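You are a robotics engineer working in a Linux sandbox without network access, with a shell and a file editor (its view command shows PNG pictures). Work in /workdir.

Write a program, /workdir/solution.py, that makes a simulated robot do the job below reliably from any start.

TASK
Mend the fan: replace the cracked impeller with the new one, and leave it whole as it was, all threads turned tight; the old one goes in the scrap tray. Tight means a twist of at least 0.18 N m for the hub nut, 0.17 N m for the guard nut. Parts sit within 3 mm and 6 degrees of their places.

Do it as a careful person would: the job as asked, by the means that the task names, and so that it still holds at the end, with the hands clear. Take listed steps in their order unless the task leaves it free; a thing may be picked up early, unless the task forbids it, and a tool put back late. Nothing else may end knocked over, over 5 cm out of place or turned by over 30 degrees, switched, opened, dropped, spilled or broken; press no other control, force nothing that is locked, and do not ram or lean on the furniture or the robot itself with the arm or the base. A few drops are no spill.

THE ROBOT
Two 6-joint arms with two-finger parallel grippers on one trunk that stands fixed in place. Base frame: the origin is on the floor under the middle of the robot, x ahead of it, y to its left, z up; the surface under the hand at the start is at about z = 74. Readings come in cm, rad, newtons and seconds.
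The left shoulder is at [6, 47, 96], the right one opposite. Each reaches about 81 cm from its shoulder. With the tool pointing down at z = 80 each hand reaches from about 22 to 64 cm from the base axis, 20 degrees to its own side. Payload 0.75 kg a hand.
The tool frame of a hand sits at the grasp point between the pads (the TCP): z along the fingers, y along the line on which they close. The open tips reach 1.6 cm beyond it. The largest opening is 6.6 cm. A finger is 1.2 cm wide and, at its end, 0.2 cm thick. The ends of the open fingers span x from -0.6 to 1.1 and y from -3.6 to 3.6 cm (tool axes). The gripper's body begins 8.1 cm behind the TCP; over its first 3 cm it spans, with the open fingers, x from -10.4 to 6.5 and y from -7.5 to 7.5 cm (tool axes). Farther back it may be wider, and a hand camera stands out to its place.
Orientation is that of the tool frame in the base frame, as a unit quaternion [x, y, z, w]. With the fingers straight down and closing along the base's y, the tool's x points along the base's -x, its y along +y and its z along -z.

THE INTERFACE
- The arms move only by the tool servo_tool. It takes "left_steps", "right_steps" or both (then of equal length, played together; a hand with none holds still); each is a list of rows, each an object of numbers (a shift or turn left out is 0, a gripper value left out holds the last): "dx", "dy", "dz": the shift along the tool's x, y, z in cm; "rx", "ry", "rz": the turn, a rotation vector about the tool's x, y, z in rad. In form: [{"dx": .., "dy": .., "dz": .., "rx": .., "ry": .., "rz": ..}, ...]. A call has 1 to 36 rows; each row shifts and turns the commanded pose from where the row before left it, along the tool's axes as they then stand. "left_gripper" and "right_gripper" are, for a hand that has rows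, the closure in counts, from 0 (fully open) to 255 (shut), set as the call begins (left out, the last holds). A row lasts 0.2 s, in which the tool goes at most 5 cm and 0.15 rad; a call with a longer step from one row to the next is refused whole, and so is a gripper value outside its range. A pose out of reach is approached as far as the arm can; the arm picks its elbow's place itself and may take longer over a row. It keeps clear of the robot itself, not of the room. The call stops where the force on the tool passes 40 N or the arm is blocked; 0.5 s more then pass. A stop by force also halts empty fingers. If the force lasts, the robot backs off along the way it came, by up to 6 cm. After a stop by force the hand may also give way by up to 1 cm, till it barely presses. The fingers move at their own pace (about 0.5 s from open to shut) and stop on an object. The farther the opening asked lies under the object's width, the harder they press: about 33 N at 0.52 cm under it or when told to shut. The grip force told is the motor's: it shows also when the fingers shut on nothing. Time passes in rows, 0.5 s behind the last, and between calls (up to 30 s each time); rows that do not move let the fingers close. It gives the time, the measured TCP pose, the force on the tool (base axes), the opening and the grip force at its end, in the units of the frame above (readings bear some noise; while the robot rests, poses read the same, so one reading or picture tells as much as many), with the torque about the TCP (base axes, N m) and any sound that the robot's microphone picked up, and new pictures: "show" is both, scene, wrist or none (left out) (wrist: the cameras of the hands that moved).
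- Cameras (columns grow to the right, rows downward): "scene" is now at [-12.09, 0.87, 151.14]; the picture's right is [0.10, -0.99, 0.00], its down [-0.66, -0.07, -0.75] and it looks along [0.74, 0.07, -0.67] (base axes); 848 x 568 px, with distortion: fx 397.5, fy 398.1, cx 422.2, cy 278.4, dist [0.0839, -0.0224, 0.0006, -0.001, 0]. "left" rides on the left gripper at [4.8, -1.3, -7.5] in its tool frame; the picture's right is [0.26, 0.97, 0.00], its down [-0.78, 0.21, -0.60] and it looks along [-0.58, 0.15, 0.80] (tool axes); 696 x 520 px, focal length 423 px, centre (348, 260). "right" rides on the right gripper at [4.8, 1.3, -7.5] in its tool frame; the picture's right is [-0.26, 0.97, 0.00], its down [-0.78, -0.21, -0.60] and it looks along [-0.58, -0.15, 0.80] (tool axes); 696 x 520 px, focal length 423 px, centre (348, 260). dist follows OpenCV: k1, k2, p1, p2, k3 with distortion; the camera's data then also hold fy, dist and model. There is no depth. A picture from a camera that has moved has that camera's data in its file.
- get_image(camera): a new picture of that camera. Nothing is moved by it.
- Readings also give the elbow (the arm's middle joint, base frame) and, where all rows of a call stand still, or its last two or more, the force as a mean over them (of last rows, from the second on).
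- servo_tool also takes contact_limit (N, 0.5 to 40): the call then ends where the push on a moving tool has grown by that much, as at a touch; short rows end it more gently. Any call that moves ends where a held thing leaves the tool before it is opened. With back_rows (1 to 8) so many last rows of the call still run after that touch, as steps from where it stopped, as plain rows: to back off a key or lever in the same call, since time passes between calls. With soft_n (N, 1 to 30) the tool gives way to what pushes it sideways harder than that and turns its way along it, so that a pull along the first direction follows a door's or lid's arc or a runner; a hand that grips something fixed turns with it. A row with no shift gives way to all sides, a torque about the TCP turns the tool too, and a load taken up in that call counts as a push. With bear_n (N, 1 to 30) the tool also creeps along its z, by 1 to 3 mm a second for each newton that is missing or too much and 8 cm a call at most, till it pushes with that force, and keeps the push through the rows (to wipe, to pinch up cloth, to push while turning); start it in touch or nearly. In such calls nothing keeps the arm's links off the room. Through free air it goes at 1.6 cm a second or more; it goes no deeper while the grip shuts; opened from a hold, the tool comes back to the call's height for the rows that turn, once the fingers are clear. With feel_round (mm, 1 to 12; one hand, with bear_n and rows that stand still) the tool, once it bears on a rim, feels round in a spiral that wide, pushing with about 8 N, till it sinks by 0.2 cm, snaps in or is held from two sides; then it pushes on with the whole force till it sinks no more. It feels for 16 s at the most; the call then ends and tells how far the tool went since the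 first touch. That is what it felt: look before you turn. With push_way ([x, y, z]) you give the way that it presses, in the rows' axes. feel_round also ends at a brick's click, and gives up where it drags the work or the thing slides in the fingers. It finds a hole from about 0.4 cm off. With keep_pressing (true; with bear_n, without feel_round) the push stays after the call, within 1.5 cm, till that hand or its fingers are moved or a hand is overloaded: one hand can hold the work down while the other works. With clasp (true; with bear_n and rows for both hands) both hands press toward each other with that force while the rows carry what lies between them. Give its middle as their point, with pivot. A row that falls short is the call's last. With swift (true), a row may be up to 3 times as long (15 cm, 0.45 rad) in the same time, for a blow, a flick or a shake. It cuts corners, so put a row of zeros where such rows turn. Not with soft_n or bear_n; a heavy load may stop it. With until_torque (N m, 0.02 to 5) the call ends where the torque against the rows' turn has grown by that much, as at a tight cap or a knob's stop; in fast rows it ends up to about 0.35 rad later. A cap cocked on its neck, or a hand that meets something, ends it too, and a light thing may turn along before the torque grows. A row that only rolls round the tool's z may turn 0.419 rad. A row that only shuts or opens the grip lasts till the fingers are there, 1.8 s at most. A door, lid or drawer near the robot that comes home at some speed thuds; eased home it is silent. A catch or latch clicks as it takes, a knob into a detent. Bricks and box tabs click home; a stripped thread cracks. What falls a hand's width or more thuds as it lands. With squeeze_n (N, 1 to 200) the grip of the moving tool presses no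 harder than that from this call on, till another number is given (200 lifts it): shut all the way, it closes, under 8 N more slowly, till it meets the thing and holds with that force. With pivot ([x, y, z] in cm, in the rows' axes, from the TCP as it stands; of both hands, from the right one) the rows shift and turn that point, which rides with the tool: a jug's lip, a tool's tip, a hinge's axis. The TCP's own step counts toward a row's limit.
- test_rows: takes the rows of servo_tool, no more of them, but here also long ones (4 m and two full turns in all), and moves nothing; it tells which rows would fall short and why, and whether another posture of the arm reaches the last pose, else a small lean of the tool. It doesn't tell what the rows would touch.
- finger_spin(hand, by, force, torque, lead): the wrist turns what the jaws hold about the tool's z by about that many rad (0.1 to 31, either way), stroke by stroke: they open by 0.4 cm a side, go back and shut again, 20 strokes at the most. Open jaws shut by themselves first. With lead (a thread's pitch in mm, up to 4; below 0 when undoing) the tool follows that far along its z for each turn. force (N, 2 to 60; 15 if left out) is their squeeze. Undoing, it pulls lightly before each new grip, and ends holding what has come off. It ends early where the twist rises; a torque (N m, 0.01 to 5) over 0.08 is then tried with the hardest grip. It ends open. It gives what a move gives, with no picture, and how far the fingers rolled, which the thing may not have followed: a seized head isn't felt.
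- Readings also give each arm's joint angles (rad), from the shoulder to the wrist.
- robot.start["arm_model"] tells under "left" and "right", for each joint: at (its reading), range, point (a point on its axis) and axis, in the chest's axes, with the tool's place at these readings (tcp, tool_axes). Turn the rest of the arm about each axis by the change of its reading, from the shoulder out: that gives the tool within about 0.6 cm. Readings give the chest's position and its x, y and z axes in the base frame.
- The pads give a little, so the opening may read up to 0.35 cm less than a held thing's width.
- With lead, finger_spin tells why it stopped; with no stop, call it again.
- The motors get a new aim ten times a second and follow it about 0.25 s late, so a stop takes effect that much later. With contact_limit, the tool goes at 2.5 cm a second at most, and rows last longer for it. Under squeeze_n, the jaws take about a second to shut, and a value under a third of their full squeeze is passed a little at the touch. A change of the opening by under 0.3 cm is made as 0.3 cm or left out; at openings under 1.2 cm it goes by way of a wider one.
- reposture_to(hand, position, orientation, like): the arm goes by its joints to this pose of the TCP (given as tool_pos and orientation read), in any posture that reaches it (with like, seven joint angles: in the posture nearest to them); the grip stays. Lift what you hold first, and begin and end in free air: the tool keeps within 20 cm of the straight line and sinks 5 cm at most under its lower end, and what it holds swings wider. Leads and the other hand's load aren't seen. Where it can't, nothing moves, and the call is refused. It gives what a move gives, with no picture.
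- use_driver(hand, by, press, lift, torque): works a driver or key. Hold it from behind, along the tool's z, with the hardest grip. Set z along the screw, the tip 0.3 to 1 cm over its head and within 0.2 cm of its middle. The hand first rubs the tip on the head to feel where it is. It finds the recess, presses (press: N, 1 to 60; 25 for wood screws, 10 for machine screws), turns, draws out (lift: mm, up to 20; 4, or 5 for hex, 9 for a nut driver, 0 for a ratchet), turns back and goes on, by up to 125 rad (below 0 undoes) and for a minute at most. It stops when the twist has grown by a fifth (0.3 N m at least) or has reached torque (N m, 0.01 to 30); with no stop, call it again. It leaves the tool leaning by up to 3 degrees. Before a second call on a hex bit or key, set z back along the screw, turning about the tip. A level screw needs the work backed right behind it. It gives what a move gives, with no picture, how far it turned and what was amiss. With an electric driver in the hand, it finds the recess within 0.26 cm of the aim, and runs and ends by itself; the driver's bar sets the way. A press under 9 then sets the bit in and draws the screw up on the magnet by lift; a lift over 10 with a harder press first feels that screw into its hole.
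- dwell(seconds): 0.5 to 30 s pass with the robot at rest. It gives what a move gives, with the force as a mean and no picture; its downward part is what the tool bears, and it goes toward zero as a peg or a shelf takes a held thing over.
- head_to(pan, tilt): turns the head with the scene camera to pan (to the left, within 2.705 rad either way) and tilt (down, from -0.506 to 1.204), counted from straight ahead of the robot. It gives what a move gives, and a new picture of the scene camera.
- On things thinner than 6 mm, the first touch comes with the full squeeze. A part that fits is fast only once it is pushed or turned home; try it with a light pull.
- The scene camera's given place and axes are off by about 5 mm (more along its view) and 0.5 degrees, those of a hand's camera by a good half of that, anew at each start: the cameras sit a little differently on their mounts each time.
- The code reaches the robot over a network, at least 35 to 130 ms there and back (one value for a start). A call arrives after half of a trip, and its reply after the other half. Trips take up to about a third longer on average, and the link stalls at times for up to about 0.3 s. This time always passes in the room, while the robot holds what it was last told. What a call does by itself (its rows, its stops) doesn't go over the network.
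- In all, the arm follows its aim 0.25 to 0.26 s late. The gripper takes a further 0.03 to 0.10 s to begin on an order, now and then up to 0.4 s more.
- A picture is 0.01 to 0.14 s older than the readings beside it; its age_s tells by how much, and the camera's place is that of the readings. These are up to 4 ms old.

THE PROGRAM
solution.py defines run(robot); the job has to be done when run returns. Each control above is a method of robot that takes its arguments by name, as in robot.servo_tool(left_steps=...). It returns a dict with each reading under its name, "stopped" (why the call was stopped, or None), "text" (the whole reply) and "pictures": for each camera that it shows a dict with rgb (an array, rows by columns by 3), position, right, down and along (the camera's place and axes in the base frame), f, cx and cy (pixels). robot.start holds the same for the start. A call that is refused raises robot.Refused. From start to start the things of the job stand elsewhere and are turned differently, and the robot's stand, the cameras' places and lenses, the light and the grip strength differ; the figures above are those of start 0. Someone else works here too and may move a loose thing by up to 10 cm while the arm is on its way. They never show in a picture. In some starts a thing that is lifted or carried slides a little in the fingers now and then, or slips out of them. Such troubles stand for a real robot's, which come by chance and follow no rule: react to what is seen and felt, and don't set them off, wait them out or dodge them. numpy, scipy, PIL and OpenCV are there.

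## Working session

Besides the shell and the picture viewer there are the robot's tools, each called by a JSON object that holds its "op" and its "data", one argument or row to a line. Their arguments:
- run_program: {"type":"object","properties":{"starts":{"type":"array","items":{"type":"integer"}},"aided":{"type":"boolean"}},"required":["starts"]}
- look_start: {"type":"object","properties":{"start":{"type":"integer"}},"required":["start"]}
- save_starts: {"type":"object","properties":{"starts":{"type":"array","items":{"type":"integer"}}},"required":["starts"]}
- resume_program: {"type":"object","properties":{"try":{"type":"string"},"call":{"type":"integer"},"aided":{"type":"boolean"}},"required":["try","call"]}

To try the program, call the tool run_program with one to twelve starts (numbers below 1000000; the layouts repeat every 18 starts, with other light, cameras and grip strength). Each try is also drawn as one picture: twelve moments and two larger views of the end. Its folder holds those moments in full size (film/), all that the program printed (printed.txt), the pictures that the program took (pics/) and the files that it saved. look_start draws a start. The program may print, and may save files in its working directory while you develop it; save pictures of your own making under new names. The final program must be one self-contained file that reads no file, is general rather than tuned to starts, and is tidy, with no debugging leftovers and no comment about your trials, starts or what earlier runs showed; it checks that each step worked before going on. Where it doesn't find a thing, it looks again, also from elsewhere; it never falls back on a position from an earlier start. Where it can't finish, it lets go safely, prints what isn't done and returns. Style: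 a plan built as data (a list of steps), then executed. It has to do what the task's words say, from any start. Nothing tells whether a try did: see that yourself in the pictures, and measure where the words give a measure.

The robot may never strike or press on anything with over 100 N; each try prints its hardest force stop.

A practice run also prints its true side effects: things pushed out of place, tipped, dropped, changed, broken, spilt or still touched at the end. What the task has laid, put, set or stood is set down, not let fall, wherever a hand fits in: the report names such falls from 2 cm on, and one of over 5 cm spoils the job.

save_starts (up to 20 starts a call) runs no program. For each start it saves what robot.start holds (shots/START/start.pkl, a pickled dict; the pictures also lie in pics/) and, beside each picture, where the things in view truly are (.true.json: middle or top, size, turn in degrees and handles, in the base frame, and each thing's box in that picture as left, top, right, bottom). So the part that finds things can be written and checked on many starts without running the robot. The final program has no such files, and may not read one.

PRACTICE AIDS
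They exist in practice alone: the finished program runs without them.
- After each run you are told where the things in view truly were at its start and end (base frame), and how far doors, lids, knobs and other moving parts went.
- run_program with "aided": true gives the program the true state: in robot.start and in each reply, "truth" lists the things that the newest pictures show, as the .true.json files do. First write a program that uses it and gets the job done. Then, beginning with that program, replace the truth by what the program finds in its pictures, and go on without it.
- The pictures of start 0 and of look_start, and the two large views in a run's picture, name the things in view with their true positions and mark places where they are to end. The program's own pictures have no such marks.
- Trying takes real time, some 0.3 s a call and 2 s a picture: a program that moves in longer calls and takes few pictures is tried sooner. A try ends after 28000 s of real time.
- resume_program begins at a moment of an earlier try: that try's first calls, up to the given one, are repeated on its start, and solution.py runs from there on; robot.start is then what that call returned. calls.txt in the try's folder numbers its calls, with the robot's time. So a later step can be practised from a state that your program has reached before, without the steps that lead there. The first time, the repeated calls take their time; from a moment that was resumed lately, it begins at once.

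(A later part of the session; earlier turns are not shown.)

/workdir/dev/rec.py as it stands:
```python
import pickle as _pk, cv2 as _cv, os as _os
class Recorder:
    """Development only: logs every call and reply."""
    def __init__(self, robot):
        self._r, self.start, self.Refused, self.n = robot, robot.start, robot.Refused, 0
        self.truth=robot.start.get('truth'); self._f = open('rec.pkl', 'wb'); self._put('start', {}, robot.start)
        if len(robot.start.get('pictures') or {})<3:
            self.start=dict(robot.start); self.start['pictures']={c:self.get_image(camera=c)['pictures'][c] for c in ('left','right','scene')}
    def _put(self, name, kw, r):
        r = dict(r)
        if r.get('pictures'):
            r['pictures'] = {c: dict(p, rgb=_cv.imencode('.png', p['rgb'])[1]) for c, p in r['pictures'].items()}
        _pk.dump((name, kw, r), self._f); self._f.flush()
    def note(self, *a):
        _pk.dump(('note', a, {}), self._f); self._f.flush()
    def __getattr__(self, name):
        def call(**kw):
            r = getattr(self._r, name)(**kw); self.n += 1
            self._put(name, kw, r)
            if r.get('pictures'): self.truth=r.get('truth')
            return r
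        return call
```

```bash
cd /workdir && wc -l src/* && cat mk2.sh
```

```text
   73 src/p1_geometry.py
  275 src/p2_vision.py
  189 src/p3_shapes.py
  275 src/p4_hand.py
  129 src/p5_survey.py
  455 src/p6_bench.py
  603 src/p7_job.py
 1999 total
#!/bin/bash
# mk2.sh [-r RUN/state.pkl] [-s STOP] [extra.py] : development build;  mk2.sh final : the real file
cd /workdir
real() { first=1; for f in src/p[1-9]*.py; do [ $first = 1 ] || printf '\n\n'; first=0; cat $f; done; }
if [ "$1" = final ]; then real > solution.py; else
R=None; S=None
while getopts r:s: o; do case $o in r) R="'$OPTARG'";; s) S=$OPTARG;; esac; done; shift $((OPTIND-1))
{ cat dev/rec.py; real; echo "RESUME, STOP = $R, $S"; cat dev/wrap.py "$@"; } > solution.py; fi
python3 -c "import solution"
```

```bash
cd /workdir && cat src/p1_geometry.py src/p4_hand.py
```

```text
from collections import namedtuple
from contextlib import suppress
from itertools import chain, combinations, product

import cv2
import numpy as np
from scipy import ndimage
from scipy.spatial.transform import Rotation

TABLE = 74.0
UP = np.array([0.0, 0.0, 1.0])
TURN = 2 * np.pi
THIRD = TURN / 3
DEGREE = TURN / 360
PITCH = 0.1


# ---------------------------------------------------------------- geometry

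def pose(p=(0, 0, 0), turn=(0, 0, 0)):
    """A 4 x 4 pose from a place and a rotation vector or matrix."""
    T = np.eye(4)
    turn = np.asarray(turn, float)
    T[:3, :3] = (Rotation.from_matrix(turn) if turn.ndim == 2 else Rotation.from_rotvec(turn)).as_matrix()
    T[:3, 3] = p
    return T


def spin(angle):
    return pose(turn=(0, 0, angle))


def tip(angle):
    return pose(turn=(0, angle, 0))


def lifted(T, dz):
    return pose((0, 0, dz)) @ T


def apply(T, points):
    return np.asarray(points, float) @ T[:3, :3].T + T[:3, 3]


def rotvec(R):
    return Rotation.from_matrix(R[:3, :3]).as_rotvec()


def difference(A, B):
    """Shift and turn, in the base's axes, that lead from pose B to pose A."""
    return np.r_[A[:3, 3] - B[:3, 3], rotvec(A[:3, :3] @ B[:3, :3].T)]


def nudged(T, step):
    return pose(T[:3, 3] + step[:3], pose(turn=step[3:])[:3, :3] @ T[:3, :3])


def heading(T):
    return np.arctan2(T[1, 0], T[0, 0])


def wrap(angle, period=2 * np.pi):
    return (angle + period / 2) % period - period / 2


def length(v):
    return float(np.linalg.norm(v))


inverse = np.linalg.inv
DOWNWARD = pose(turn=(np.pi, 0, 0))      # a tool that points down, its x along the x of the thing


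# ---------------------------------------------------------------- an arm with its hand

JOINTS = [0, 1, 3, 4, 5, 6]                                  # the third reading is a dummy
STICTION = np.array([6, -13, 10, 8, 8, 9]) * 1e-3            # rad that a joint trails by; signs keep the wiggle small
WIDEST = 6.6
ROLL_LIMIT = 2.88


class Trouble(Exception):
    """A step didn't work."""


class OutOfReach(Trouble):
    pass


def camera_pose(picture):
    return pose(picture["position"], np.stack([picture[axis] for axis in ("right", "down", "along")], 1))


class Hand:
    def __init__(self, robot, side):
        self.robot, self.side = robot, side
        model = robot.start["arm_model"][side]
        chest = pose(robot.start["chest position"], np.array(robot.start["chest axes"]).T)
        self.zero = np.array(model["at"])[JOINTS]
        self.points = apply(chest, np.array(model["point"])[JOINTS])
        self.axes = np.array(model["axis"])[JOINTS] @ chest[:3, :3].T
        self.axes /= np.linalg.norm(self.axes, axis=1)[:, None]
        self.rest = chest @ pose(model["tcp"], np.array(model["tool_axes"]).T)
        self.roll_sense = np.sign(self.axes[5] @ self.rest[:3, 2])
        self.shoulder = self.points[0, :2]
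        self.read(robot.start)
        self.aim, self.lag = self.tool, np.zeros(6)
        self.load, self.held = None, None                    # the loose part in the fingers, and its pose in the tool's frame
        self.mount = inverse(self.tool) @ camera_pose(robot.start["pictures"][side])

    def read(self, reply):
        side = self.side
        self.joints = np.array(reply[side + "_joint angles"])[JOINTS]
        self.tool = pose(reply[side + "_tool_pos"], Rotation.from_quat(reply[side + "_orientation"]).as_matrix())
        self.force, self.torque = np.array(reply[side + "_wrist_force"]), np.array(reply[side + "_torque"])
        self.opening, self.wrist = reply[side + "_opening"], self.roll_sense * self.joints[5]
        self.latest = None                                   # the picture taken since

    def forward(self, joints):
        """The tool's pose at these joint angles, and how it changes with each of them."""
        T, axes, points = np.eye(4), [], []
        for axis, point, angle in zip(self.axes, self.points, joints - self.zero):
            axes.append(T[:3, :3] @ axis)
            points.append(apply(T, point))
            T = T @ pose(point, axis * angle) @ pose(-point)
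        T = T @ self.rest
        return T, np.r_[np.cross(axes, T[:3, 3] - points).T, np.transpose(axes)]

    def solve(self, T):
        """Joint angles for a pose of the tool."""
        joints = self.joints.copy()
        for _ in range(60):
            now, slope = self.forward(joints)
            step = np.linalg.lstsq(slope, difference(T, now), rcond=None)[0]
            joints += step * min(1, 0.4 / (np.abs(step).max() + 1e-12))
            if np.abs(step).max() < 1e-5:
                joints[5] = wrap(joints[5])
                return joints
        raise OutOfReach("a place is out of the %s arm's reach" % self.side)

    def outward(self, T):
        way = np.r_[T[:2, 3] - self.shoulder, 0]
        return way / length(way)

    def reaches(self, T, spare=1.0):
        try:
            self.solve(pose(spare * self.outward(T)) @ T)
        except OutOfReach:
            return False
        return True

    def within_reach(self, T, spare=1.0):
        """T, drawn towards the shoulder as far as it has to be."""
        for _ in range(30):
            if self.reaches(T, spare):
                break
            T = pose(-self.outward(T)) @ T
        return T

    def roll_at(self, T):
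        """The wrist's roll at a pose, counted about the tool's z."""
        return self.roll_sense * self.solve(self.within_reach(T, 0))[5]

    def rolled(self, T, roll):
        """The same place and lean as T, with the wrist at this roll."""
        return T @ spin(roll - self.roll_at(T))

    def over(self, T, tips, roll=None, lean=None):
        """The tool on the z axis of pose T with its tips at some height.

        It is turned like T, or has the wrist at a roll, or leans outward with the camera on top.
        """
        tool = T @ pose((0, 0, tips))
        if lean is not None:
            out = self.outward(T)
            tool = tool @ spin(np.arctan2(out[1], out[0]) + 0.35 - heading(T))
        tool = tool @ DOWNWARD @ tip(lean or 0) @ pose((0, 0, -FINGER_TIP))
        return tool if roll is None else self.rolled(tool, roll)

    def carrying(self, T, roll):
        """The upright tool's pose that puts its round load at T, turned so that the wrist is at this roll."""
        for _ in range(3):
            T = T @ spin(self.roll_at(T @ inverse(self.held)) - roll)
        return T @ inverse(self.held)

    def strain(self, T):
        """How ill a pose and the way down to it suit the arm: 0 if well, and endless if they can't be had."""
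        try:
            joints = np.array([self.solve(P) for P in (pose(self.outward(T)) @ T, T, self.within_reach(lifted(T, 12)))])
        except OutOfReach:
            return np.inf
        swivel, bend, roll = joints[:, 3:].T
        if np.abs(roll).max() > ROLL_LIMIT or np.ptp(roll) > 1.5 or np.abs(swivel).max() > 1.3 or bend.min() < 0.25 or bend.max() > 2.1:
            return np.inf
        return 2 * max(0.6 - bend.min(), 0)

    def lean_for(self, T, tips):
        """The least lean with which the tips get to this height over T."""
        for lean in np.arange(0, 0.66, 0.05):
            if self.reaches(self.over(T, tips, lean=lean), 1.5):
                return lean
        raise OutOfReach("a part lies out of the %s arm's reach" % self.side)

    def play(self, poses, width=None):
        """Runs the commanded pose through these poses, and sees to it that the arm isn't stopped and keeps its load."""
        for first in range(0, len(poses), 36):
            rows, aim = [], self.aim
            for T in poses[first:first + 36]:
                step, aim = inverse(aim) @ T, T
                rows.append(dict(zip(("dx", "dy", "dz", "rx", "ry", "rz"), map(float, np.r_[step[:3, 3], rotvec(step)]))))
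            order = {self.side + "_steps": rows}
            if width is not None:
                order[self.side + "_gripper"] = int(round(255 * (1 - width / WIDEST)))
            reply = self.robot.servo_tool(**order)
            self.read(reply)
            self.aim = self.tool if reply["stopped"] else aim
            if self.load and (self.opening < 0.5 or "left the tool" in (reply["stopped"] or "")):
                part, self.load = self.load, None
                part.pose, part.astray = self.tool @ self.held, True
                raise Trouble("the %s slipped out of the fingers" % part.name)
            if reply["stopped"]:
                raise Trouble("the %s arm was stopped: %s" % (self.side, reply["stopped"]))

    def way(self, T, step=3.5, first=None):
        """Poses on the straight way from the commanded pose to T, the wrist rolling within its range."""
        first = self.aim if first is None else first
        rolls = self.roll_at(first), self.roll_at(T)
        start = first @ spin(-rolls[0])
        change = difference(T @ spin(-rolls[1]), start)
        turn = length(change[3:]) + abs(rolls[1] - rolls[0])
        count = int(np.ceil(max(length(change[:3]) / step, turn / 0.14, 1)))
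        return [nudged(start, change * t) @ spin(np.interp(t, (0, 1), rolls)) for t in np.arange(1, count + 1) / count]

    def move(self, T, width=None):
        self.play(self.way(nudged(T, self.lag)), width)

    def shift(self, by, step=3.5):
        self.play(self.way(pose(by) @ self.aim, step))

    def travel(self, T, height, width=None):
        """Goes to T by way of a safe height."""
        here, goal = nudged(self.aim, -self.lag), self.within_reach(T)
        stations = [self.within_reach(lifted(P, height - P[2, 3])) for P in (here, goal) if P[2, 3] < height - 0.5]
        poses = []
        for station in stations + [goal]:
            poses += self.way(nudged(station, self.lag), first=poses[-1] if poses else None)
        self.play(poses, width)

    def grip(self, width):
        self.play([self.aim], width)

    def roll(self, to, rise=0.0, width=None):
        """Rolls the wrist; with a width, the fingers go there first."""
        angle = to - self.roll_at(self.aim)
        count = int(np.ceil(abs(angle) / 0.41 + 1e-6))
        self.play([self.aim @ pose((0, 0, -rise * t), (0, 0, angle * t)) for t in np.arange(width is None, count + 1) / count], width)

    def settle(self, T, within=0.1, tries=2):
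        """Brings the read pose to T: a dying wiggle frees the joints from their friction, and what is left is corrected."""
        slope = self.forward(self.solve(T))[1]
        for _ in range(tries):
            goal = nudged(T, self.lag)
            self.play(self.way(goal) + [nudged(goal, slope @ STICTION * 1.5 * (1 - 0.08 * i) * (-1) ** i) for i in range(10)] + [goal])
            miss = difference(T, self.tool)
            self.lag = self.lag + miss
            if length(miss[:3]) < within and length(miss[3:]) < 0.012:
                break

    def wiggle(self):
        slope = self.forward(self.joints)[1]
        self.play([nudged(self.aim, slope @ STICTION * 1.3 * (1 - 0.08 * i) * (-1) ** i) for i in range(10)] + [self.aim])

    def run_up(self, T):
        """A step back from T, from which each joint comes in the way that it goes on turning when the tool sinks."""
        slope = self.forward(self.solve(T))[1]
        sinking = np.linalg.solve(slope, np.r_[-UP, 0, 0, 0])
        return -2.6 * slope @ (np.where(np.abs(sinking) > 0.001, np.sign(sinking), 1) * np.abs(STICTION))

    def poise(self, T, within=0.08, tries=3):
        """Brings the read pose to T so that the tool can sink from there without swerving."""
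        back = self.run_up(T)
        for _ in range(tries):
            goal = nudged(T, self.lag)
            self.play(self.way(nudged(goal, back)) + [nudged(goal, back * t) for t in (1, 0.75, 0.5, 0.25, 0)])
            miss = difference(T, self.tool)
            self.lag = self.lag + miss * (1 if length(miss[:3]) > 0.25 else 0.5)
            if length(miss[:2]) < within and abs(miss[2]) < 0.25:
                break

    def tap(self, T):
        """Lifts off and comes down gently on T, and a little farther; gives where the tool got to from T."""
        back, goal = self.run_up(T), nudged(T, self.lag)
        self.play([lifted(self.aim, z) for z in (1, 2, 2)] + [nudged(lifted(goal, 0.4), back * t) for t in (1, 1, 0.7, 0.4, 0.15, 0)]
                  + [lifted(goal, z) for z in np.linspace(0.22, -0.25, 5)])
        miss = difference(T, self.tool)
        self.lag = self.lag + 0.3 * miss * [1, 1, 0, 0, 0, 1]
        return -miss[:3]

    def lower(self, depth, step, force, down=-UP):
        """Sinks step by step until the tool bears on something; tells whether it does."""
        free = self.force[2]
        for _ in range(int(round(depth / step))):
            self.shift(step * down)
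            if self.force[2] - free > force:
                return True
            free = min(free, (free + self.force[2]) / 2 + 0.5)
        return False

    def pull(self, height, step, force, up=UP):
        """Rises step by step; if that takes force, it goes back and tells that the thing in the fingers is fast."""
        start = self.aim
        for _ in range(int(round(height / step))):
            self.shift(step * up, 0.4)
            if self.force[2] < -force:
                self.play(self.way(start, 0.4))
                return True
        return False

    def picture(self):
        if self.latest is None:
            self.latest = self.robot.get_image(camera=self.side)["pictures"][self.side]
        return self.latest

    def look(self):
        view = View(self.picture(), self.tool @ self.mount)
        mask_fingers(view, self.tool, self.opening)
        return view

    def look_past_load(self):
        view = self.look()
        for hull in self.load.hulls if self.load else ():
            view.mask(view.project(apply(self.tool @ self.held, hull)))
        return view

    def calibrate(self):
        """Finds where the camera sits on the hand, from the fingers' outlines at two openings."""
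        sights = []
        for width in (WIDEST, 2.4):
            self.grip(width)
            sights.append((View(self.picture(), np.eye(4)), mounted(inverse(self.mount), fingers(self.opening))))
        spread = (0.3, 0.3, 0.3, 0.006, 0.006, 0.006)
        starts = search(*sights[0], [pose((0, 0, z)) for z in (-0.5, -0.25, 0, 0.25, 0.5)], 45, keep=5)
        fit = best(refine(sights, T, spread, prior=np.eye(4)) for T in starts)
        if fit.support < 0.8:
            raise Trouble("the %s camera doesn't show the fingers clearly" % self.side)
        self.mount = self.mount @ inverse(fit.pose)
```

```bash
cd /workdir && cat src/p6_bench.py
```

```text
# ---------------------------------------------------------------- the bench: finding, taking and setting down

FAN_DOUBT = (1, 1, 1, 0.06, 0.06, 0.1)
NEAR_DOUBT = (0.5, 0.5, 0.5, 0.02, 0.02, 0.04)
PART_DOUBT = (0.6, 0.6, 0.6, 0.05, 0.05, 0.1)
NUT_DOUBT = (0.4, 0.4, 0.3, 0.001, 0.001, 0.001)
RESTS = {"left": (28, 52, 102), "right": (30, -38, 102)}
LOOKOUTS = {"left": [(40, 45, 100), (38, 22, 100), (52, 35, 100)], "right": [(38, -22, 100), (35, -3, 100)]}
TABLE_MIDDLE = np.array([45, 15, TABLE])
PAD_MIDDLE = pose((0.07, 0, 0))
SHORT_OF_SEAT = 15 * DEGREE

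# outlines: upright and fallen; width: the opening that holds it; gape: the opening that goes round it;
# tips: their height over its foot in the grip; slant: the tilt at which a fallen nut rests
Kind = namedtuple("Kind", "outlines hulls width gape tips top radius colour slant")
GUARD_NUT = Kind((guard_nut, fallen_guard_nut), NUT_HULLS, 2.3, 3.2, 1.25, D.nut_top, D.nut_r, BLUE, 1.19)
HUB_NUT = Kind((hub_nut, fallen_hub_nut), HUB_NUT_HULLS, 2.8, 4.0, 1.1, D.hub_nut_top, D.hub_nut_r, RED, 1.0)
IMPELLER = Kind((impeller, impeller), IMPELLER_HULLS, 4.28, 5.6, 2.9, D.hub_top, 7.5, ANY, None)
GUARD = Kind((loose_guard, loose_guard), guard_hulls(), 3.78, 5.2, 3.26, D.knob_top - D.rim_top, 10.8, DARK, None)


class Part:
    """A part of the fan. Its seat is given in the fan's frame; a nut's angles are counted from there, anticlockwise."""

    def __init__(self, name, kind, seat, fitted=True, angle=0.0):
        self.__dict__.update(kind._asdict())
        self.name, self.kind, self.seat, self.fitted = name, kind, seat, fitted
        self.is_nut = kind.slant is not None
        self.pose, self.astray = None, False
        self.hold = None                                     # the tool's pose in its frame, where the usual grip can't be had
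        self.angle = self.snug = angle                       # where it is turned to, and where it bears
        self.twists = []                                     # the twists that it has met, each with its angle
        self.corner, self.counted = 0.0, True                # where a guard nut has a corner towards its spoke, and whether that is sure
        self.wait = SHORT_OF_SEAT                            # the slack at which it waits for the others

    @property
    def shape(self):
        return self.outlines[self.hold is not None]

    @property
    def doubt(self):
        return NUT_DOUBT if self.is_nut and self.hold is None else PART_DOUBT

    @property
    def slack(self):
        return self.angle - self.snug

    @property
    def place(self):
        return self.seat @ pose((0, 0, PITCH * self.slack / TURN), (0, 0, self.angle))


def found(fit, what, least=0.5):
    if fit.support < least or fit.count < 8:
        raise Trouble("the %s doesn't show where it should be" % what)
    return fit.pose


def intrusion(relief, T, opening):
    """How deep the hand at pose T would reach into things."""
    points = apply(T, hand_points(opening))
    return max((relief[cells(points)] - points[:, 2]).max(), 0)


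class Bench:
    def __init__(self, robot):
        self.robot = robot
        self.left, self.right = Hand(robot, "left"), Hand(robot, "right")
        self.nuts = [Part("guard nut", GUARD_NUT, post(k, D.nut_seat), angle=-k * THIRD) for k in range(3)]
        self.guard = Part("guard", GUARD, GUARD_SEAT)
        self.hub_nut = Part("hub nut", HUB_NUT, pose((0, 0, D.hub_seat)))
        self.old = Part("cracked impeller", IMPELLER, pose((0, 0, D.hub_foot)))
        self.new = Part("new impeller", IMPELLER, self.old.seat, fitted=False)
        self.parts = self.nuts + [self.guard, self.hub_nut, self.old, self.new]
        self.fan = self.tray = self.free = self.tall = self.bearing = None
        self.skew = np.zeros(3)                              # from the head's chart to the left arm's readings
        camera = robot.start["pictures"]["scene"]
        now, wanted = np.array(camera["along"]), TABLE_MIDDLE - camera["position"]
        self.gaze = np.array(robot.start["head pan, tilt"]) + [
            np.arctan2(wanted[1], wanted[0]) - np.arctan2(now[1], now[0]), np.arcsin(now[2]) - np.arcsin(wanted[2] / length(wanted))]

    # ---- getting about

    @property
    def floor(self):
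        return TABLE if self.fan is None else max(self.fan[2, 3], TABLE - 0.5)

    def loose(self, but):
        return [part for part in self.parts if not (part.fitted or part is but)]

    def relief(self, but):
        """How high things stand over each cell, leaving out one part."""
        heights = np.where(GRID[..., 0] < ROBOT_FRONT + 1, 7.5, 25.0 * self.tall)
        fan, posts = self.fan[:3, 3], [(self.fan @ post(k))[:3, 3] for k in range(3)]
        heights[distance_from(self.tray[:3, 3]) < 12] = D.tray_top - 0.5
        heights[distance_from(fan) < 8.6] = D.ring_z[0] if self.guard.fitted else D.rim_top
        heights[distance_from(fan) < 7.4] = D.ring_z[0] if self.guard.fitted else D.hub_foot + 2
        drums = [(fan, 2.2, D.knob_top if self.guard.fitted else D.shaft_top)] + [(place, 1.3, D.nut_seat + 2) for place in posts]
        for part in self.loose(but):
            drums += [(part.pose[:3, 3], min(part.radius, 2.2), part.top), (part.pose[:3, 3], part.radius, 0.6 * part.top)]
        for place, radius, top in drums:
            heights = np.maximum(heights, top * (distance_from(place) < radius))
        return self.floor + ndimage.maximum_filter(heights, 5)

    def handy_turn(self, hand, part, T, held, roll):
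        """The turn about its axis with which a part is best put at T: clear of things, at ease, and near a roll of the wrist.

        Gives its drawback first.
        """
        relief, options = self.relief(part), []
        for turn in np.arange(36) * TURN / 36:
            tool = T @ spin(turn) @ inverse(held)
            drawback = hand.strain(tool) + 2 * intrusion(relief, tool, part.gape)
            if drawback < np.inf:
                options.append((drawback + 0.1 * abs(hand.roll_at(tool) - roll), drawback, turn))
        return min(options)[1:] if options else (np.inf, 0.0)

    def travel(self, hand, T, width=None):
        upended = any(part.astray or part.hold is not None for part in self.parts if not part.is_nut)
        hand.travel(T, self.floor + (26 if upended else 21.5 if hand.load is self.guard else 19.5), width)

    def rest(self, hand):
        T = hand.over(pose(RESTS[hand.side]), 0, 0.0)
        if hand.load:
            T = pose(np.r_[RESTS[hand.side][:2], TABLE + 22])
            T = T @ spin(self.handy_turn(hand, hand.load, T, hand.held, hand.wrist)[1]) @ inverse(hand.held)
        if length(difference(T, nudged(hand.aim, -hand.lag))) > 0.1:
            self.travel(hand, T)

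    def views(self):
        """Pictures of the table: from the head with the arms aside, then from the hands."""
        for pan in (0, 0.2, -0.2):
            for hand in (self.right, self.left):
                self.rest(hand)
            yield undistorted(self.robot.head_to(pan=float(self.gaze[0] + pan), tilt=float(self.gaze[1]))["pictures"]["scene"])
        for hand in (self.left, self.right):
            for place in [] if hand.load else LOOKOUTS[hand.side]:
                for roll in (0.0, 2.6):
                    self.travel(hand, hand.over(pose(place), 0, roll), WIDEST)
                    yield hand.look()
                    if hand is self.right:
                        self.rest(hand)
            self.rest(hand)

    def seek(self, spot, what):
        for view in self.views():
            T = spot(view)
            if T is not None:
                return view, T
        raise Trouble("the %s is nowhere to be seen" % what)

    # ---- the fan

    def fan_shape(self):
        if self.guard.fitted:
            return together(plate, guard, *(mounted(nut.place, guard_nut) if nut.fitted else mounted(post(k), eyelet)
                                            for k, nut in enumerate(self.nuts)))
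        if self.hub_nut.fitted:
            return together(frame, mounted(self.hub_nut.place, hub_nut))
        return together(frame, mounted(self.old.seat, hub)) if self.old.fitted or self.new.fitted else frame

    def sight_fan(self, hand, reach=30, doubt=FAN_DOUBT, turns=(0,), lifts=(0,)):
        view = hand.look_past_load()
        self.fan = found(locate(view, self.fan_shape(), self.fan, doubt, reach, turns, lifts), "fan", 0.42)
        return view

    def spot_any_fan(self, view):
        if all(nut.fitted for nut in self.nuts):
            return spot_fan(view)
        level = pose(np.r_[self.fan[:2, 3], TABLE]) @ spin(heading(self.fan))
        reach = int(12 * view.f / length(level[:3, 3] - view.camera[:3, 3]))
        fit = locate(view, self.fan_shape(), level, (1, 1, 0.3, 0.01, 0.01, 0.1), min(reach, 150), np.arange(-0.5, 0.51, 0.1))
        return fit.pose if fit.support > 0.45 and fit.count > 100 else None

    def find_fan(self, hand):
        """Looks at the whole fan from above, and about the table if it isn't there."""
        for last in (False, True):
            self.travel(hand, hand.over(pose(self.fan[:3, 3]), 26, 0.0), GUARD_NUT.gape)
            try:
                return self.sight_fan(hand, 72, turns=(-0.08, 0, 0.08), lifts=(-1, 0, 1))
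            except Trouble:
                if last:
                    raise
                self.fan = self.seek(self.spot_any_fan, "fan")[1]

    # ---- parts that have been moved or have fallen

    def look_round(self, hand, part, place, distances):
        """Pictures of a place from several sides, each from the least distance at which the hand fits in."""
        relief, taken = self.relief(part), []
        for distance, bearing in product(distances, heading(hand.tool) + np.arange(12) * TURN / 12):
            T = pose(place) @ spin(bearing) @ DOWNWARD @ pose(-apply(hand.mount, distance * UP))
            if all(abs(wrap(bearing - other)) > 1.5 for other in taken) and intrusion(relief + 3, T, WIDEST) == 0 and hand.strain(T) < 1:
                taken.append(bearing)
                self.travel(hand, T, WIDEST)
                yield hand.look()

    def suspects(self, view, part):
        """Poses at which a picture shows something like a part, other than its fellows."""
        fellows = [self.fan @ other.place if other.fitted else other.pose for other in self.parts if other.kind is part.kind and other is not part]
        if not part.is_nut:
            tops = [view.camera[:3, 3] + view.rays(middle)[0] * view.f * D.knob_r / radius for middle, radius in discs(view)]
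            fits = [tumbled(view, part.shape, part.top, top) for top in tops if -4 < top[2] - TABLE < 24]
            poses = [fit.pose for fit in sorted(fits, key=lambda fit: -fit.support) if fit.support > 0.65 and fit.count > 100]
            flat = spot_impeller(view) if part is self.new and view.camera[2, 3] > TABLE + 60 else None
            return [T for T in poses + [flat] if T is not None and all(length((T - other)[:2, 3]) > 6 for other in fellows)]
        poses = []
        for height in (0, D.hub_foot + 2, D.ring_z[2]):
            places = spot_nuts(view, part.colour, part.radius, height)
            for other in fellows:
                seen = view.on_plane(view.project(apply(other, UP)), TABLE + height + 1.2)[0, :2]
                places.sort(key=lambda place: length(place - seen))
                places = places[1:] if places and length(places[0] - seen) < 4 else places
            poses += [pose(np.r_[place, TABLE + height]) for place in places
                      if (length(place - self.fan[:2, 3]) < 11 if height else not self.tall[cells(place)])]
        return poses

    def inspect(self, hand, part, T):
        """The pose of a part that is suspected at T, from close by; None if it isn't there. A nut is seen from two sides."""
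        tilts = (part.slant, np.pi / 2) if T[2, 3] < TABLE + 1 else np.arange(1, 6) * np.pi / 6
        supports = []
        for view in self.look_round(hand, part, apply(T, 0.6 * part.top * UP), (20, 26, 32, 38)[not part.is_nut:]):
            near = [S for S in self.suspects(view, part) if length((S - T)[:3, 3]) < 4.5]
            if near and not part.is_nut:
                return best(refine([(view, part.shape)], near[0] @ spin(turn), PART_DOUBT) for turn in np.arange(12) * THIRD / 12).pose
            if near:
                T = min(near, key=lambda S: length((S - T)[:3, 3]))
                turns = [spin(heading(part.pose)), DOWNWARD] + [spin(a) @ tip(tilt) for a, tilt in product(np.arange(12) * TURN / 12, tilts)]
                fits = [refine([(view, part.outlines[1])], T @ pose(1.3 * UP) @ turn @ pose(-1.3 * UP), (1, 1, 1, 0.02, 0.02, 0.2)) for turn in turns]
                supports.append([fit.support for fit in fits])
            if len(supports) == 2:
                break
        if supports and np.mean(supports, 0).max() > 0.6:
            return fits[np.mean(supports, 0).argmax()].pose

    def hunt(self, hand, part):
        """Finds a part that has gone astray, and a grip for it."""
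        last, tried = np.r_[part.pose[:2, 3], TABLE + 3], []
        for view in chain(self.look_round(hand, part, last, (34, 40)), self.views()):
            for T in sorted(self.suspects(view, part), key=lambda T: length(T[:3, 3] - last) // 3):
                if all(length((T - other)[:3, 3]) > 3 for other in tried):
                    tried.append(T)
                    T = self.inspect(hand, part, T)
                    if T is not None:
                        part.pose = T
                        self.choose_grip(hand, part)
                        part.astray = part.counted = False
                        return
        raise Trouble("the %s is nowhere to be seen" % part.name)

    def choose_grip(self, hand, part):
        """Keeps to the usual grip if the part stands on the table with room about it, or else finds the best other one."""
        relief, part.hold = self.relief(part), None
        if part.pose[2, 2] > 0.98 and part.pose[2, 3] < self.floor + 2.5 and hand.reaches(hand.over(part.pose, part.top + 2, lean=0.3)):
            if part is self.guard:
                part.pose = min((part.pose @ spin(k * THIRD) for k in range(3)), key=lambda T: abs(hand.roll_at(hand.over(T @ spin(self.bearing), 3))))
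            T = self.grasp(hand, part, part.tips, *self.usual_grip(hand, part))
            if hand.strain(T) < np.inf and intrusion(relief, lifted(T, 0.5), part.gape) == 0:
                return
        options = []
        for bearing, lean in product(np.arange(24) * TURN / 24, np.arange(-2.7, 0.8, 0.1) if part.is_nut else np.arange(-0.6, 0.65, 0.1)):
            hold = pose((part.tips + 0.5) * UP) @ spin(bearing) @ DOWNWARD @ tip(lean) @ pose((0.55 - FINGER_TIP) * UP) @ PAD_MIDDLE
            T = part.pose @ hold
            depth = intrusion(relief - 0.3, T, part.gape + 0.8)
            if T[2, 2] < -0.6 and depth < 2.5:
                crooked = 2 * max(-0.8 - lean, 0) + 0.2 * (lean > 0) if part.is_nut else 1.1 * abs(lean)
                options.append((np.arccos(min(1, -T[2, 2])) + 3 * depth + crooked, hold))
        for _, hold in sorted(options, key=lambda option: option[0]):
            if hand.strain(part.pose @ hold) < 0.5 and hand.reaches(part.pose @ hold @ pose(-6 * UP)):
                part.hold = hold
                return
        raise Trouble("the %s lies where it can't be got at" % part.name)

    # ---- taking parts

    def sight(self, hand, part, reach=18, turns=(0,), lifts=(0,), doubt=None):
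        """Looks at a part, with no reach if it is gripped; a guard nut's ridges correct its angle."""
        view = hand.look()
        if part.fitted and part.kind is GUARD_NUT:
            self.fan = refine([(view, self.fan_shape())], self.fan, NEAR_DOUBT, (12, 8, 6, 4, 3, 2)).pose
            part.pose = pose(part.pose[:3, 3], (self.fan @ part.place)[:3, :3])
        fit = locate(view, part.shape, part.pose, doubt or part.doubt, reach, turns, lifts)
        for T in self.suspects(view, part) if fit.support < 0.5 and not (part.is_nut or part.fitted) else ():
            if length((T - part.pose)[:3, 3]) < 6:
                T = T @ spin(-heading(inverse(part.pose) @ T))
                fit = best([fit] + [refine([(view, part.shape)], T @ spin(turn), PART_DOUBT) for turn in np.arange(-3, 4) * 0.1])
        part.astray = not part.fitted
        part.pose, part.astray = found(fit, part.name, 0.5 if reach else 0.3), False
        if part.shape is guard_nut:
            slip = knurl(view, part.pose) or 0.0
            part.pose = part.pose @ spin(slip)
            part.angle += slip * part.fitted

    def usual_grip(self, hand, part):
        """The wrist's roll and the tool's lean with which an upright part is taken."""
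        leans = part.kind is IMPELLER and part.hold is None
        return -2.8 if part.is_nut else None, hand.lean_for(part.pose, part.top + (7 if part.fitted else 2)) if leans else None

    def coming_hold(self, hand, part):
        """The pose that a part will have in the tool's frame, once it is taken."""
        return inverse(self.grasp(hand, part, part.tips, *self.usual_grip(hand, part))) @ part.pose

    def grasp(self, hand, part, tips, roll=None, lean=None):
        if part.hold is not None:
            return part.pose @ part.hold @ pose((part.tips - tips) * UP)
        T = part.pose @ spin(self.bearing) if part is self.guard else part.pose
        return hand.over(T, tips, roll, lean) @ PAD_MIDDLE

    def centre(self, hand, part, tips, within, roll=None, lean=None, there=False):
        """Brings the open fingers to the middle of a part, by sight."""
        for attempt in range(4):
            if attempt or not there:
                hand.settle(self.grasp(hand, part, tips, roll, lean), within)
            self.sight(hand, part)
            miss = difference(hand.tool, self.grasp(hand, part, tips, roll, lean))
            miss = max(length(miss[:2]), abs(miss[2]) / 1.5)
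            if miss < within:
                return
        if miss > 0.4:
            raise Trouble("the fingers don't get to the middle of the %s" % part.name)

    def check_grip(self, hand, part):
        if abs(hand.opening - part.width) > 0.3:
            raise Trouble("the fingers didn't close on the %s" % part.name)

    def sight_load(self, hand):
        """Finds anew how the load sits in the fingers: it may have slid, turned, or swung between the pads."""
        part, view = hand.load, hand.look()
        turns = np.arange(-5, 6) * 0.03 if part is self.guard else (0,)
        fit = refine([(view, part.shape)], hand.tool @ hand.held, part.doubt)
        for swing in (0, 0.12, -0.12, 0.25, -0.25, 0.4, -0.4, 0.55, -0.55):
            if fit.support < 0.6 or (swing == 0 and part is self.guard):
                guess = hand.tool @ pose(1.3 * UP) @ tip(swing) @ pose(-1.3 * UP) @ hand.held
                fit = max(fit, locate(view, part.shape, guess, part.doubt, 30, turns), key=lambda fit: (fit.support - 0.2) * fit.count)
            if part.is_nut:
                break
        T = found(fit, part.name + " in the fingers", 0.35)
        if part.shape is guard_nut:
            T = T @ spin(knurl(view, T) or 0.0)
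        hand.held = inverse(hand.tool) @ T

    def lift(self, hand, part, height, step, force):
        """Lifts the gripped part; tells whether it came."""
        hand.load, hand.held = part, inverse(hand.tool) @ part.pose
        fitted, part.fitted, part.astray = part.fitted, False, False
        if hand.pull(height, step, force, part.pose[:3, 2] if fitted else UP):
            hand.load, part.fitted, part.astray = None, fitted, not fitted
            return False
        if part.is_nut and part.hold is not None:
            self.right_load(hand)
        else:
            self.sight_load(hand)
        return True

    def right_load(self, hand):
        """Counts a fallen nut as upright at the lean of the hand that stands it up, or else brings it nearer to that."""
        lean = np.arctan2(hand.held[0, 2], -hand.held[2, 2])
        lean = np.clip(lean if lean > -1.22 else lean + hand.load.slant, -0.75, 0.5)
        hand.held = pose(apply(hand.held, 1.5 * UP)) @ inverse(DOWNWARD @ tip(lean)) @ pose(-1.5 * UP)

    def pick(self, hand, part, roll=None, lean=None, height=3.0, step=1.0):
        """Takes a part that has just been seen from above."""
        self.centre(hand, part, part.top + (0.9 if part.hold is None else 1.6), 0.2, roll, lean)
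        self.centre(hand, part, part.tips, 0.12, roll, lean)
        hand.grip(0)
        part.astray = not part.fitted
        self.check_grip(hand, part)
        if not self.lift(hand, part, height, step, 15):
            raise Trouble("the %s sticks" % part.name)

    def take(self, hand, part):
        """Takes a loose part, in whatever grip can be had."""
        if hand.load is part:
            return
        if part.astray:
            self.hunt(hand, part)
        usual, (roll, lean) = part.hold is None, self.usual_grip(hand, part)
        self.travel(hand, self.grasp(hand, part, part.top + 5, roll, lean), part.gape if usual else part.gape + 0.8)
        turns = (0,) if part.is_nut else np.arange(0, TURN / 5, 0.1) if lean is not None else (-0.1, 0, 0.1)
        self.sight(hand, part, 75, turns, (-1, 0, 1), (1, 1, 1) + part.doubt[3:])
        self.pick(hand, part, roll, lean, 3.0 if usual else 7.0)

    def recover(self, part):
        """Sees to it that a loose part can be had in the usual grip."""
        if part.astray:
            self.hunt(self.left, part)
        if part.hold is not None:
            self.park(part)

    # ---- setting parts down

    def parking_spot(self, part, avoid=()):
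        """A clear place on the table within the left arm's easy reach; the guard's is kept free from the first."""
        things = [(other.pose, other.radius) for other in self.loose(part)] + [(T, 3) for T in avoid]
        if part is not self.guard and self.guard.fitted and self.old.fitted:
            things.append((self.parking_spot(self.guard), GUARD.radius))
        fan = pose(-self.skew) @ self.fan
        free = self.free & ~covered(apply(fan, PLATE_CORNERS))
        for T, radius in things:
            free &= distance_from(T[:3, 3] - self.skew) > radius
        reach, apart = distance_from(self.left.shoulder - self.skew[:2]), distance_from(fan[:3, 3])
        wanted = part.radius + (6 if part.is_nut else 3)
        cost = (3 * np.maximum(wanted - clearance(free), 0) + 5 * np.maximum(23.5 - apart, 0) + 0.05 * apart
                + 0.2 * np.maximum(np.abs(reach - 43) - 9, 0) + 5 * np.maximum(np.abs(reach - 42) - 14.5, 0))
        return pose(np.r_[GRID[np.unravel_index(cost.argmin(), cost.shape)] + self.skew[:2], self.fan[2, 3]])

    def hover(self, hand, part):
        """Carries the load to over a place that is clear and has room for the hand; gives the pose it is to have there."""
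        options = []
        while len(options) < 10 and sum(drawback < 1 for drawback, _ in options) < 3:
            T = self.parking_spot(part, [T for _, T in options])
            drawback, turn = self.handy_turn(hand, part, T, hand.held, hand.wrist)
            options.append((drawback, T @ spin(turn)))
            if drawback < 1:
                self.travel(hand, lifted(options[-1][1], 6) @ inverse(hand.held))
                chart = Chart(hand.look_past_load())
                under = chart.seen & (distance_from(T[:3, 3]) < part.radius + 2)
                if (under & ~chart.wood).sum() <= 0.25 * under.sum():
                    return options[-1][1]
        T = min(options[::-1], key=lambda option: max(option[0], 1))[1]
        self.travel(hand, lifted(T, 6) @ inverse(hand.held))
        return T

    def let_go(self, hand):
        part, hand.load = hand.load, None
        part.pose, part.astray = hand.tool @ hand.held, not part.fitted
        hand.grip(part.gape)
        hand.shift((0, 0, 3.5), 1)
        if part.hold is None or not part.is_nut:
            self.sight(hand, part, 30, (0,) if part.is_nut else (-0.1, -0.05, 0, 0.05, 0.1))

    def set_down(self, hand, part):
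        """Stands the load on the table, and lets go once it bears."""
        T = self.hover(hand, part)
        if not part.is_nut:
            with suppress(Trouble):
                self.sight_load(hand)
        hand.move(lifted(T, 2.5) @ inverse(hand.held))
        if not hand.lower(5.5, 0.3, 6):
            raise Trouble("the %s doesn't come to rest" % part.name)
        self.let_go(hand)

    def park(self, part):
        """Leaves a part standing on the table, where it can be had in the usual grip."""
        hand = self.left
        for _ in range(4):
            self.take(hand, part)
            self.set_down(hand, part)
            if part.astray:
                self.hunt(hand, part)
            elif part.hold is not None:
                self.choose_grip(hand, part)
            if part.hold is None:
                return
        raise Trouble("the %s doesn't stand up" % part.name)
```

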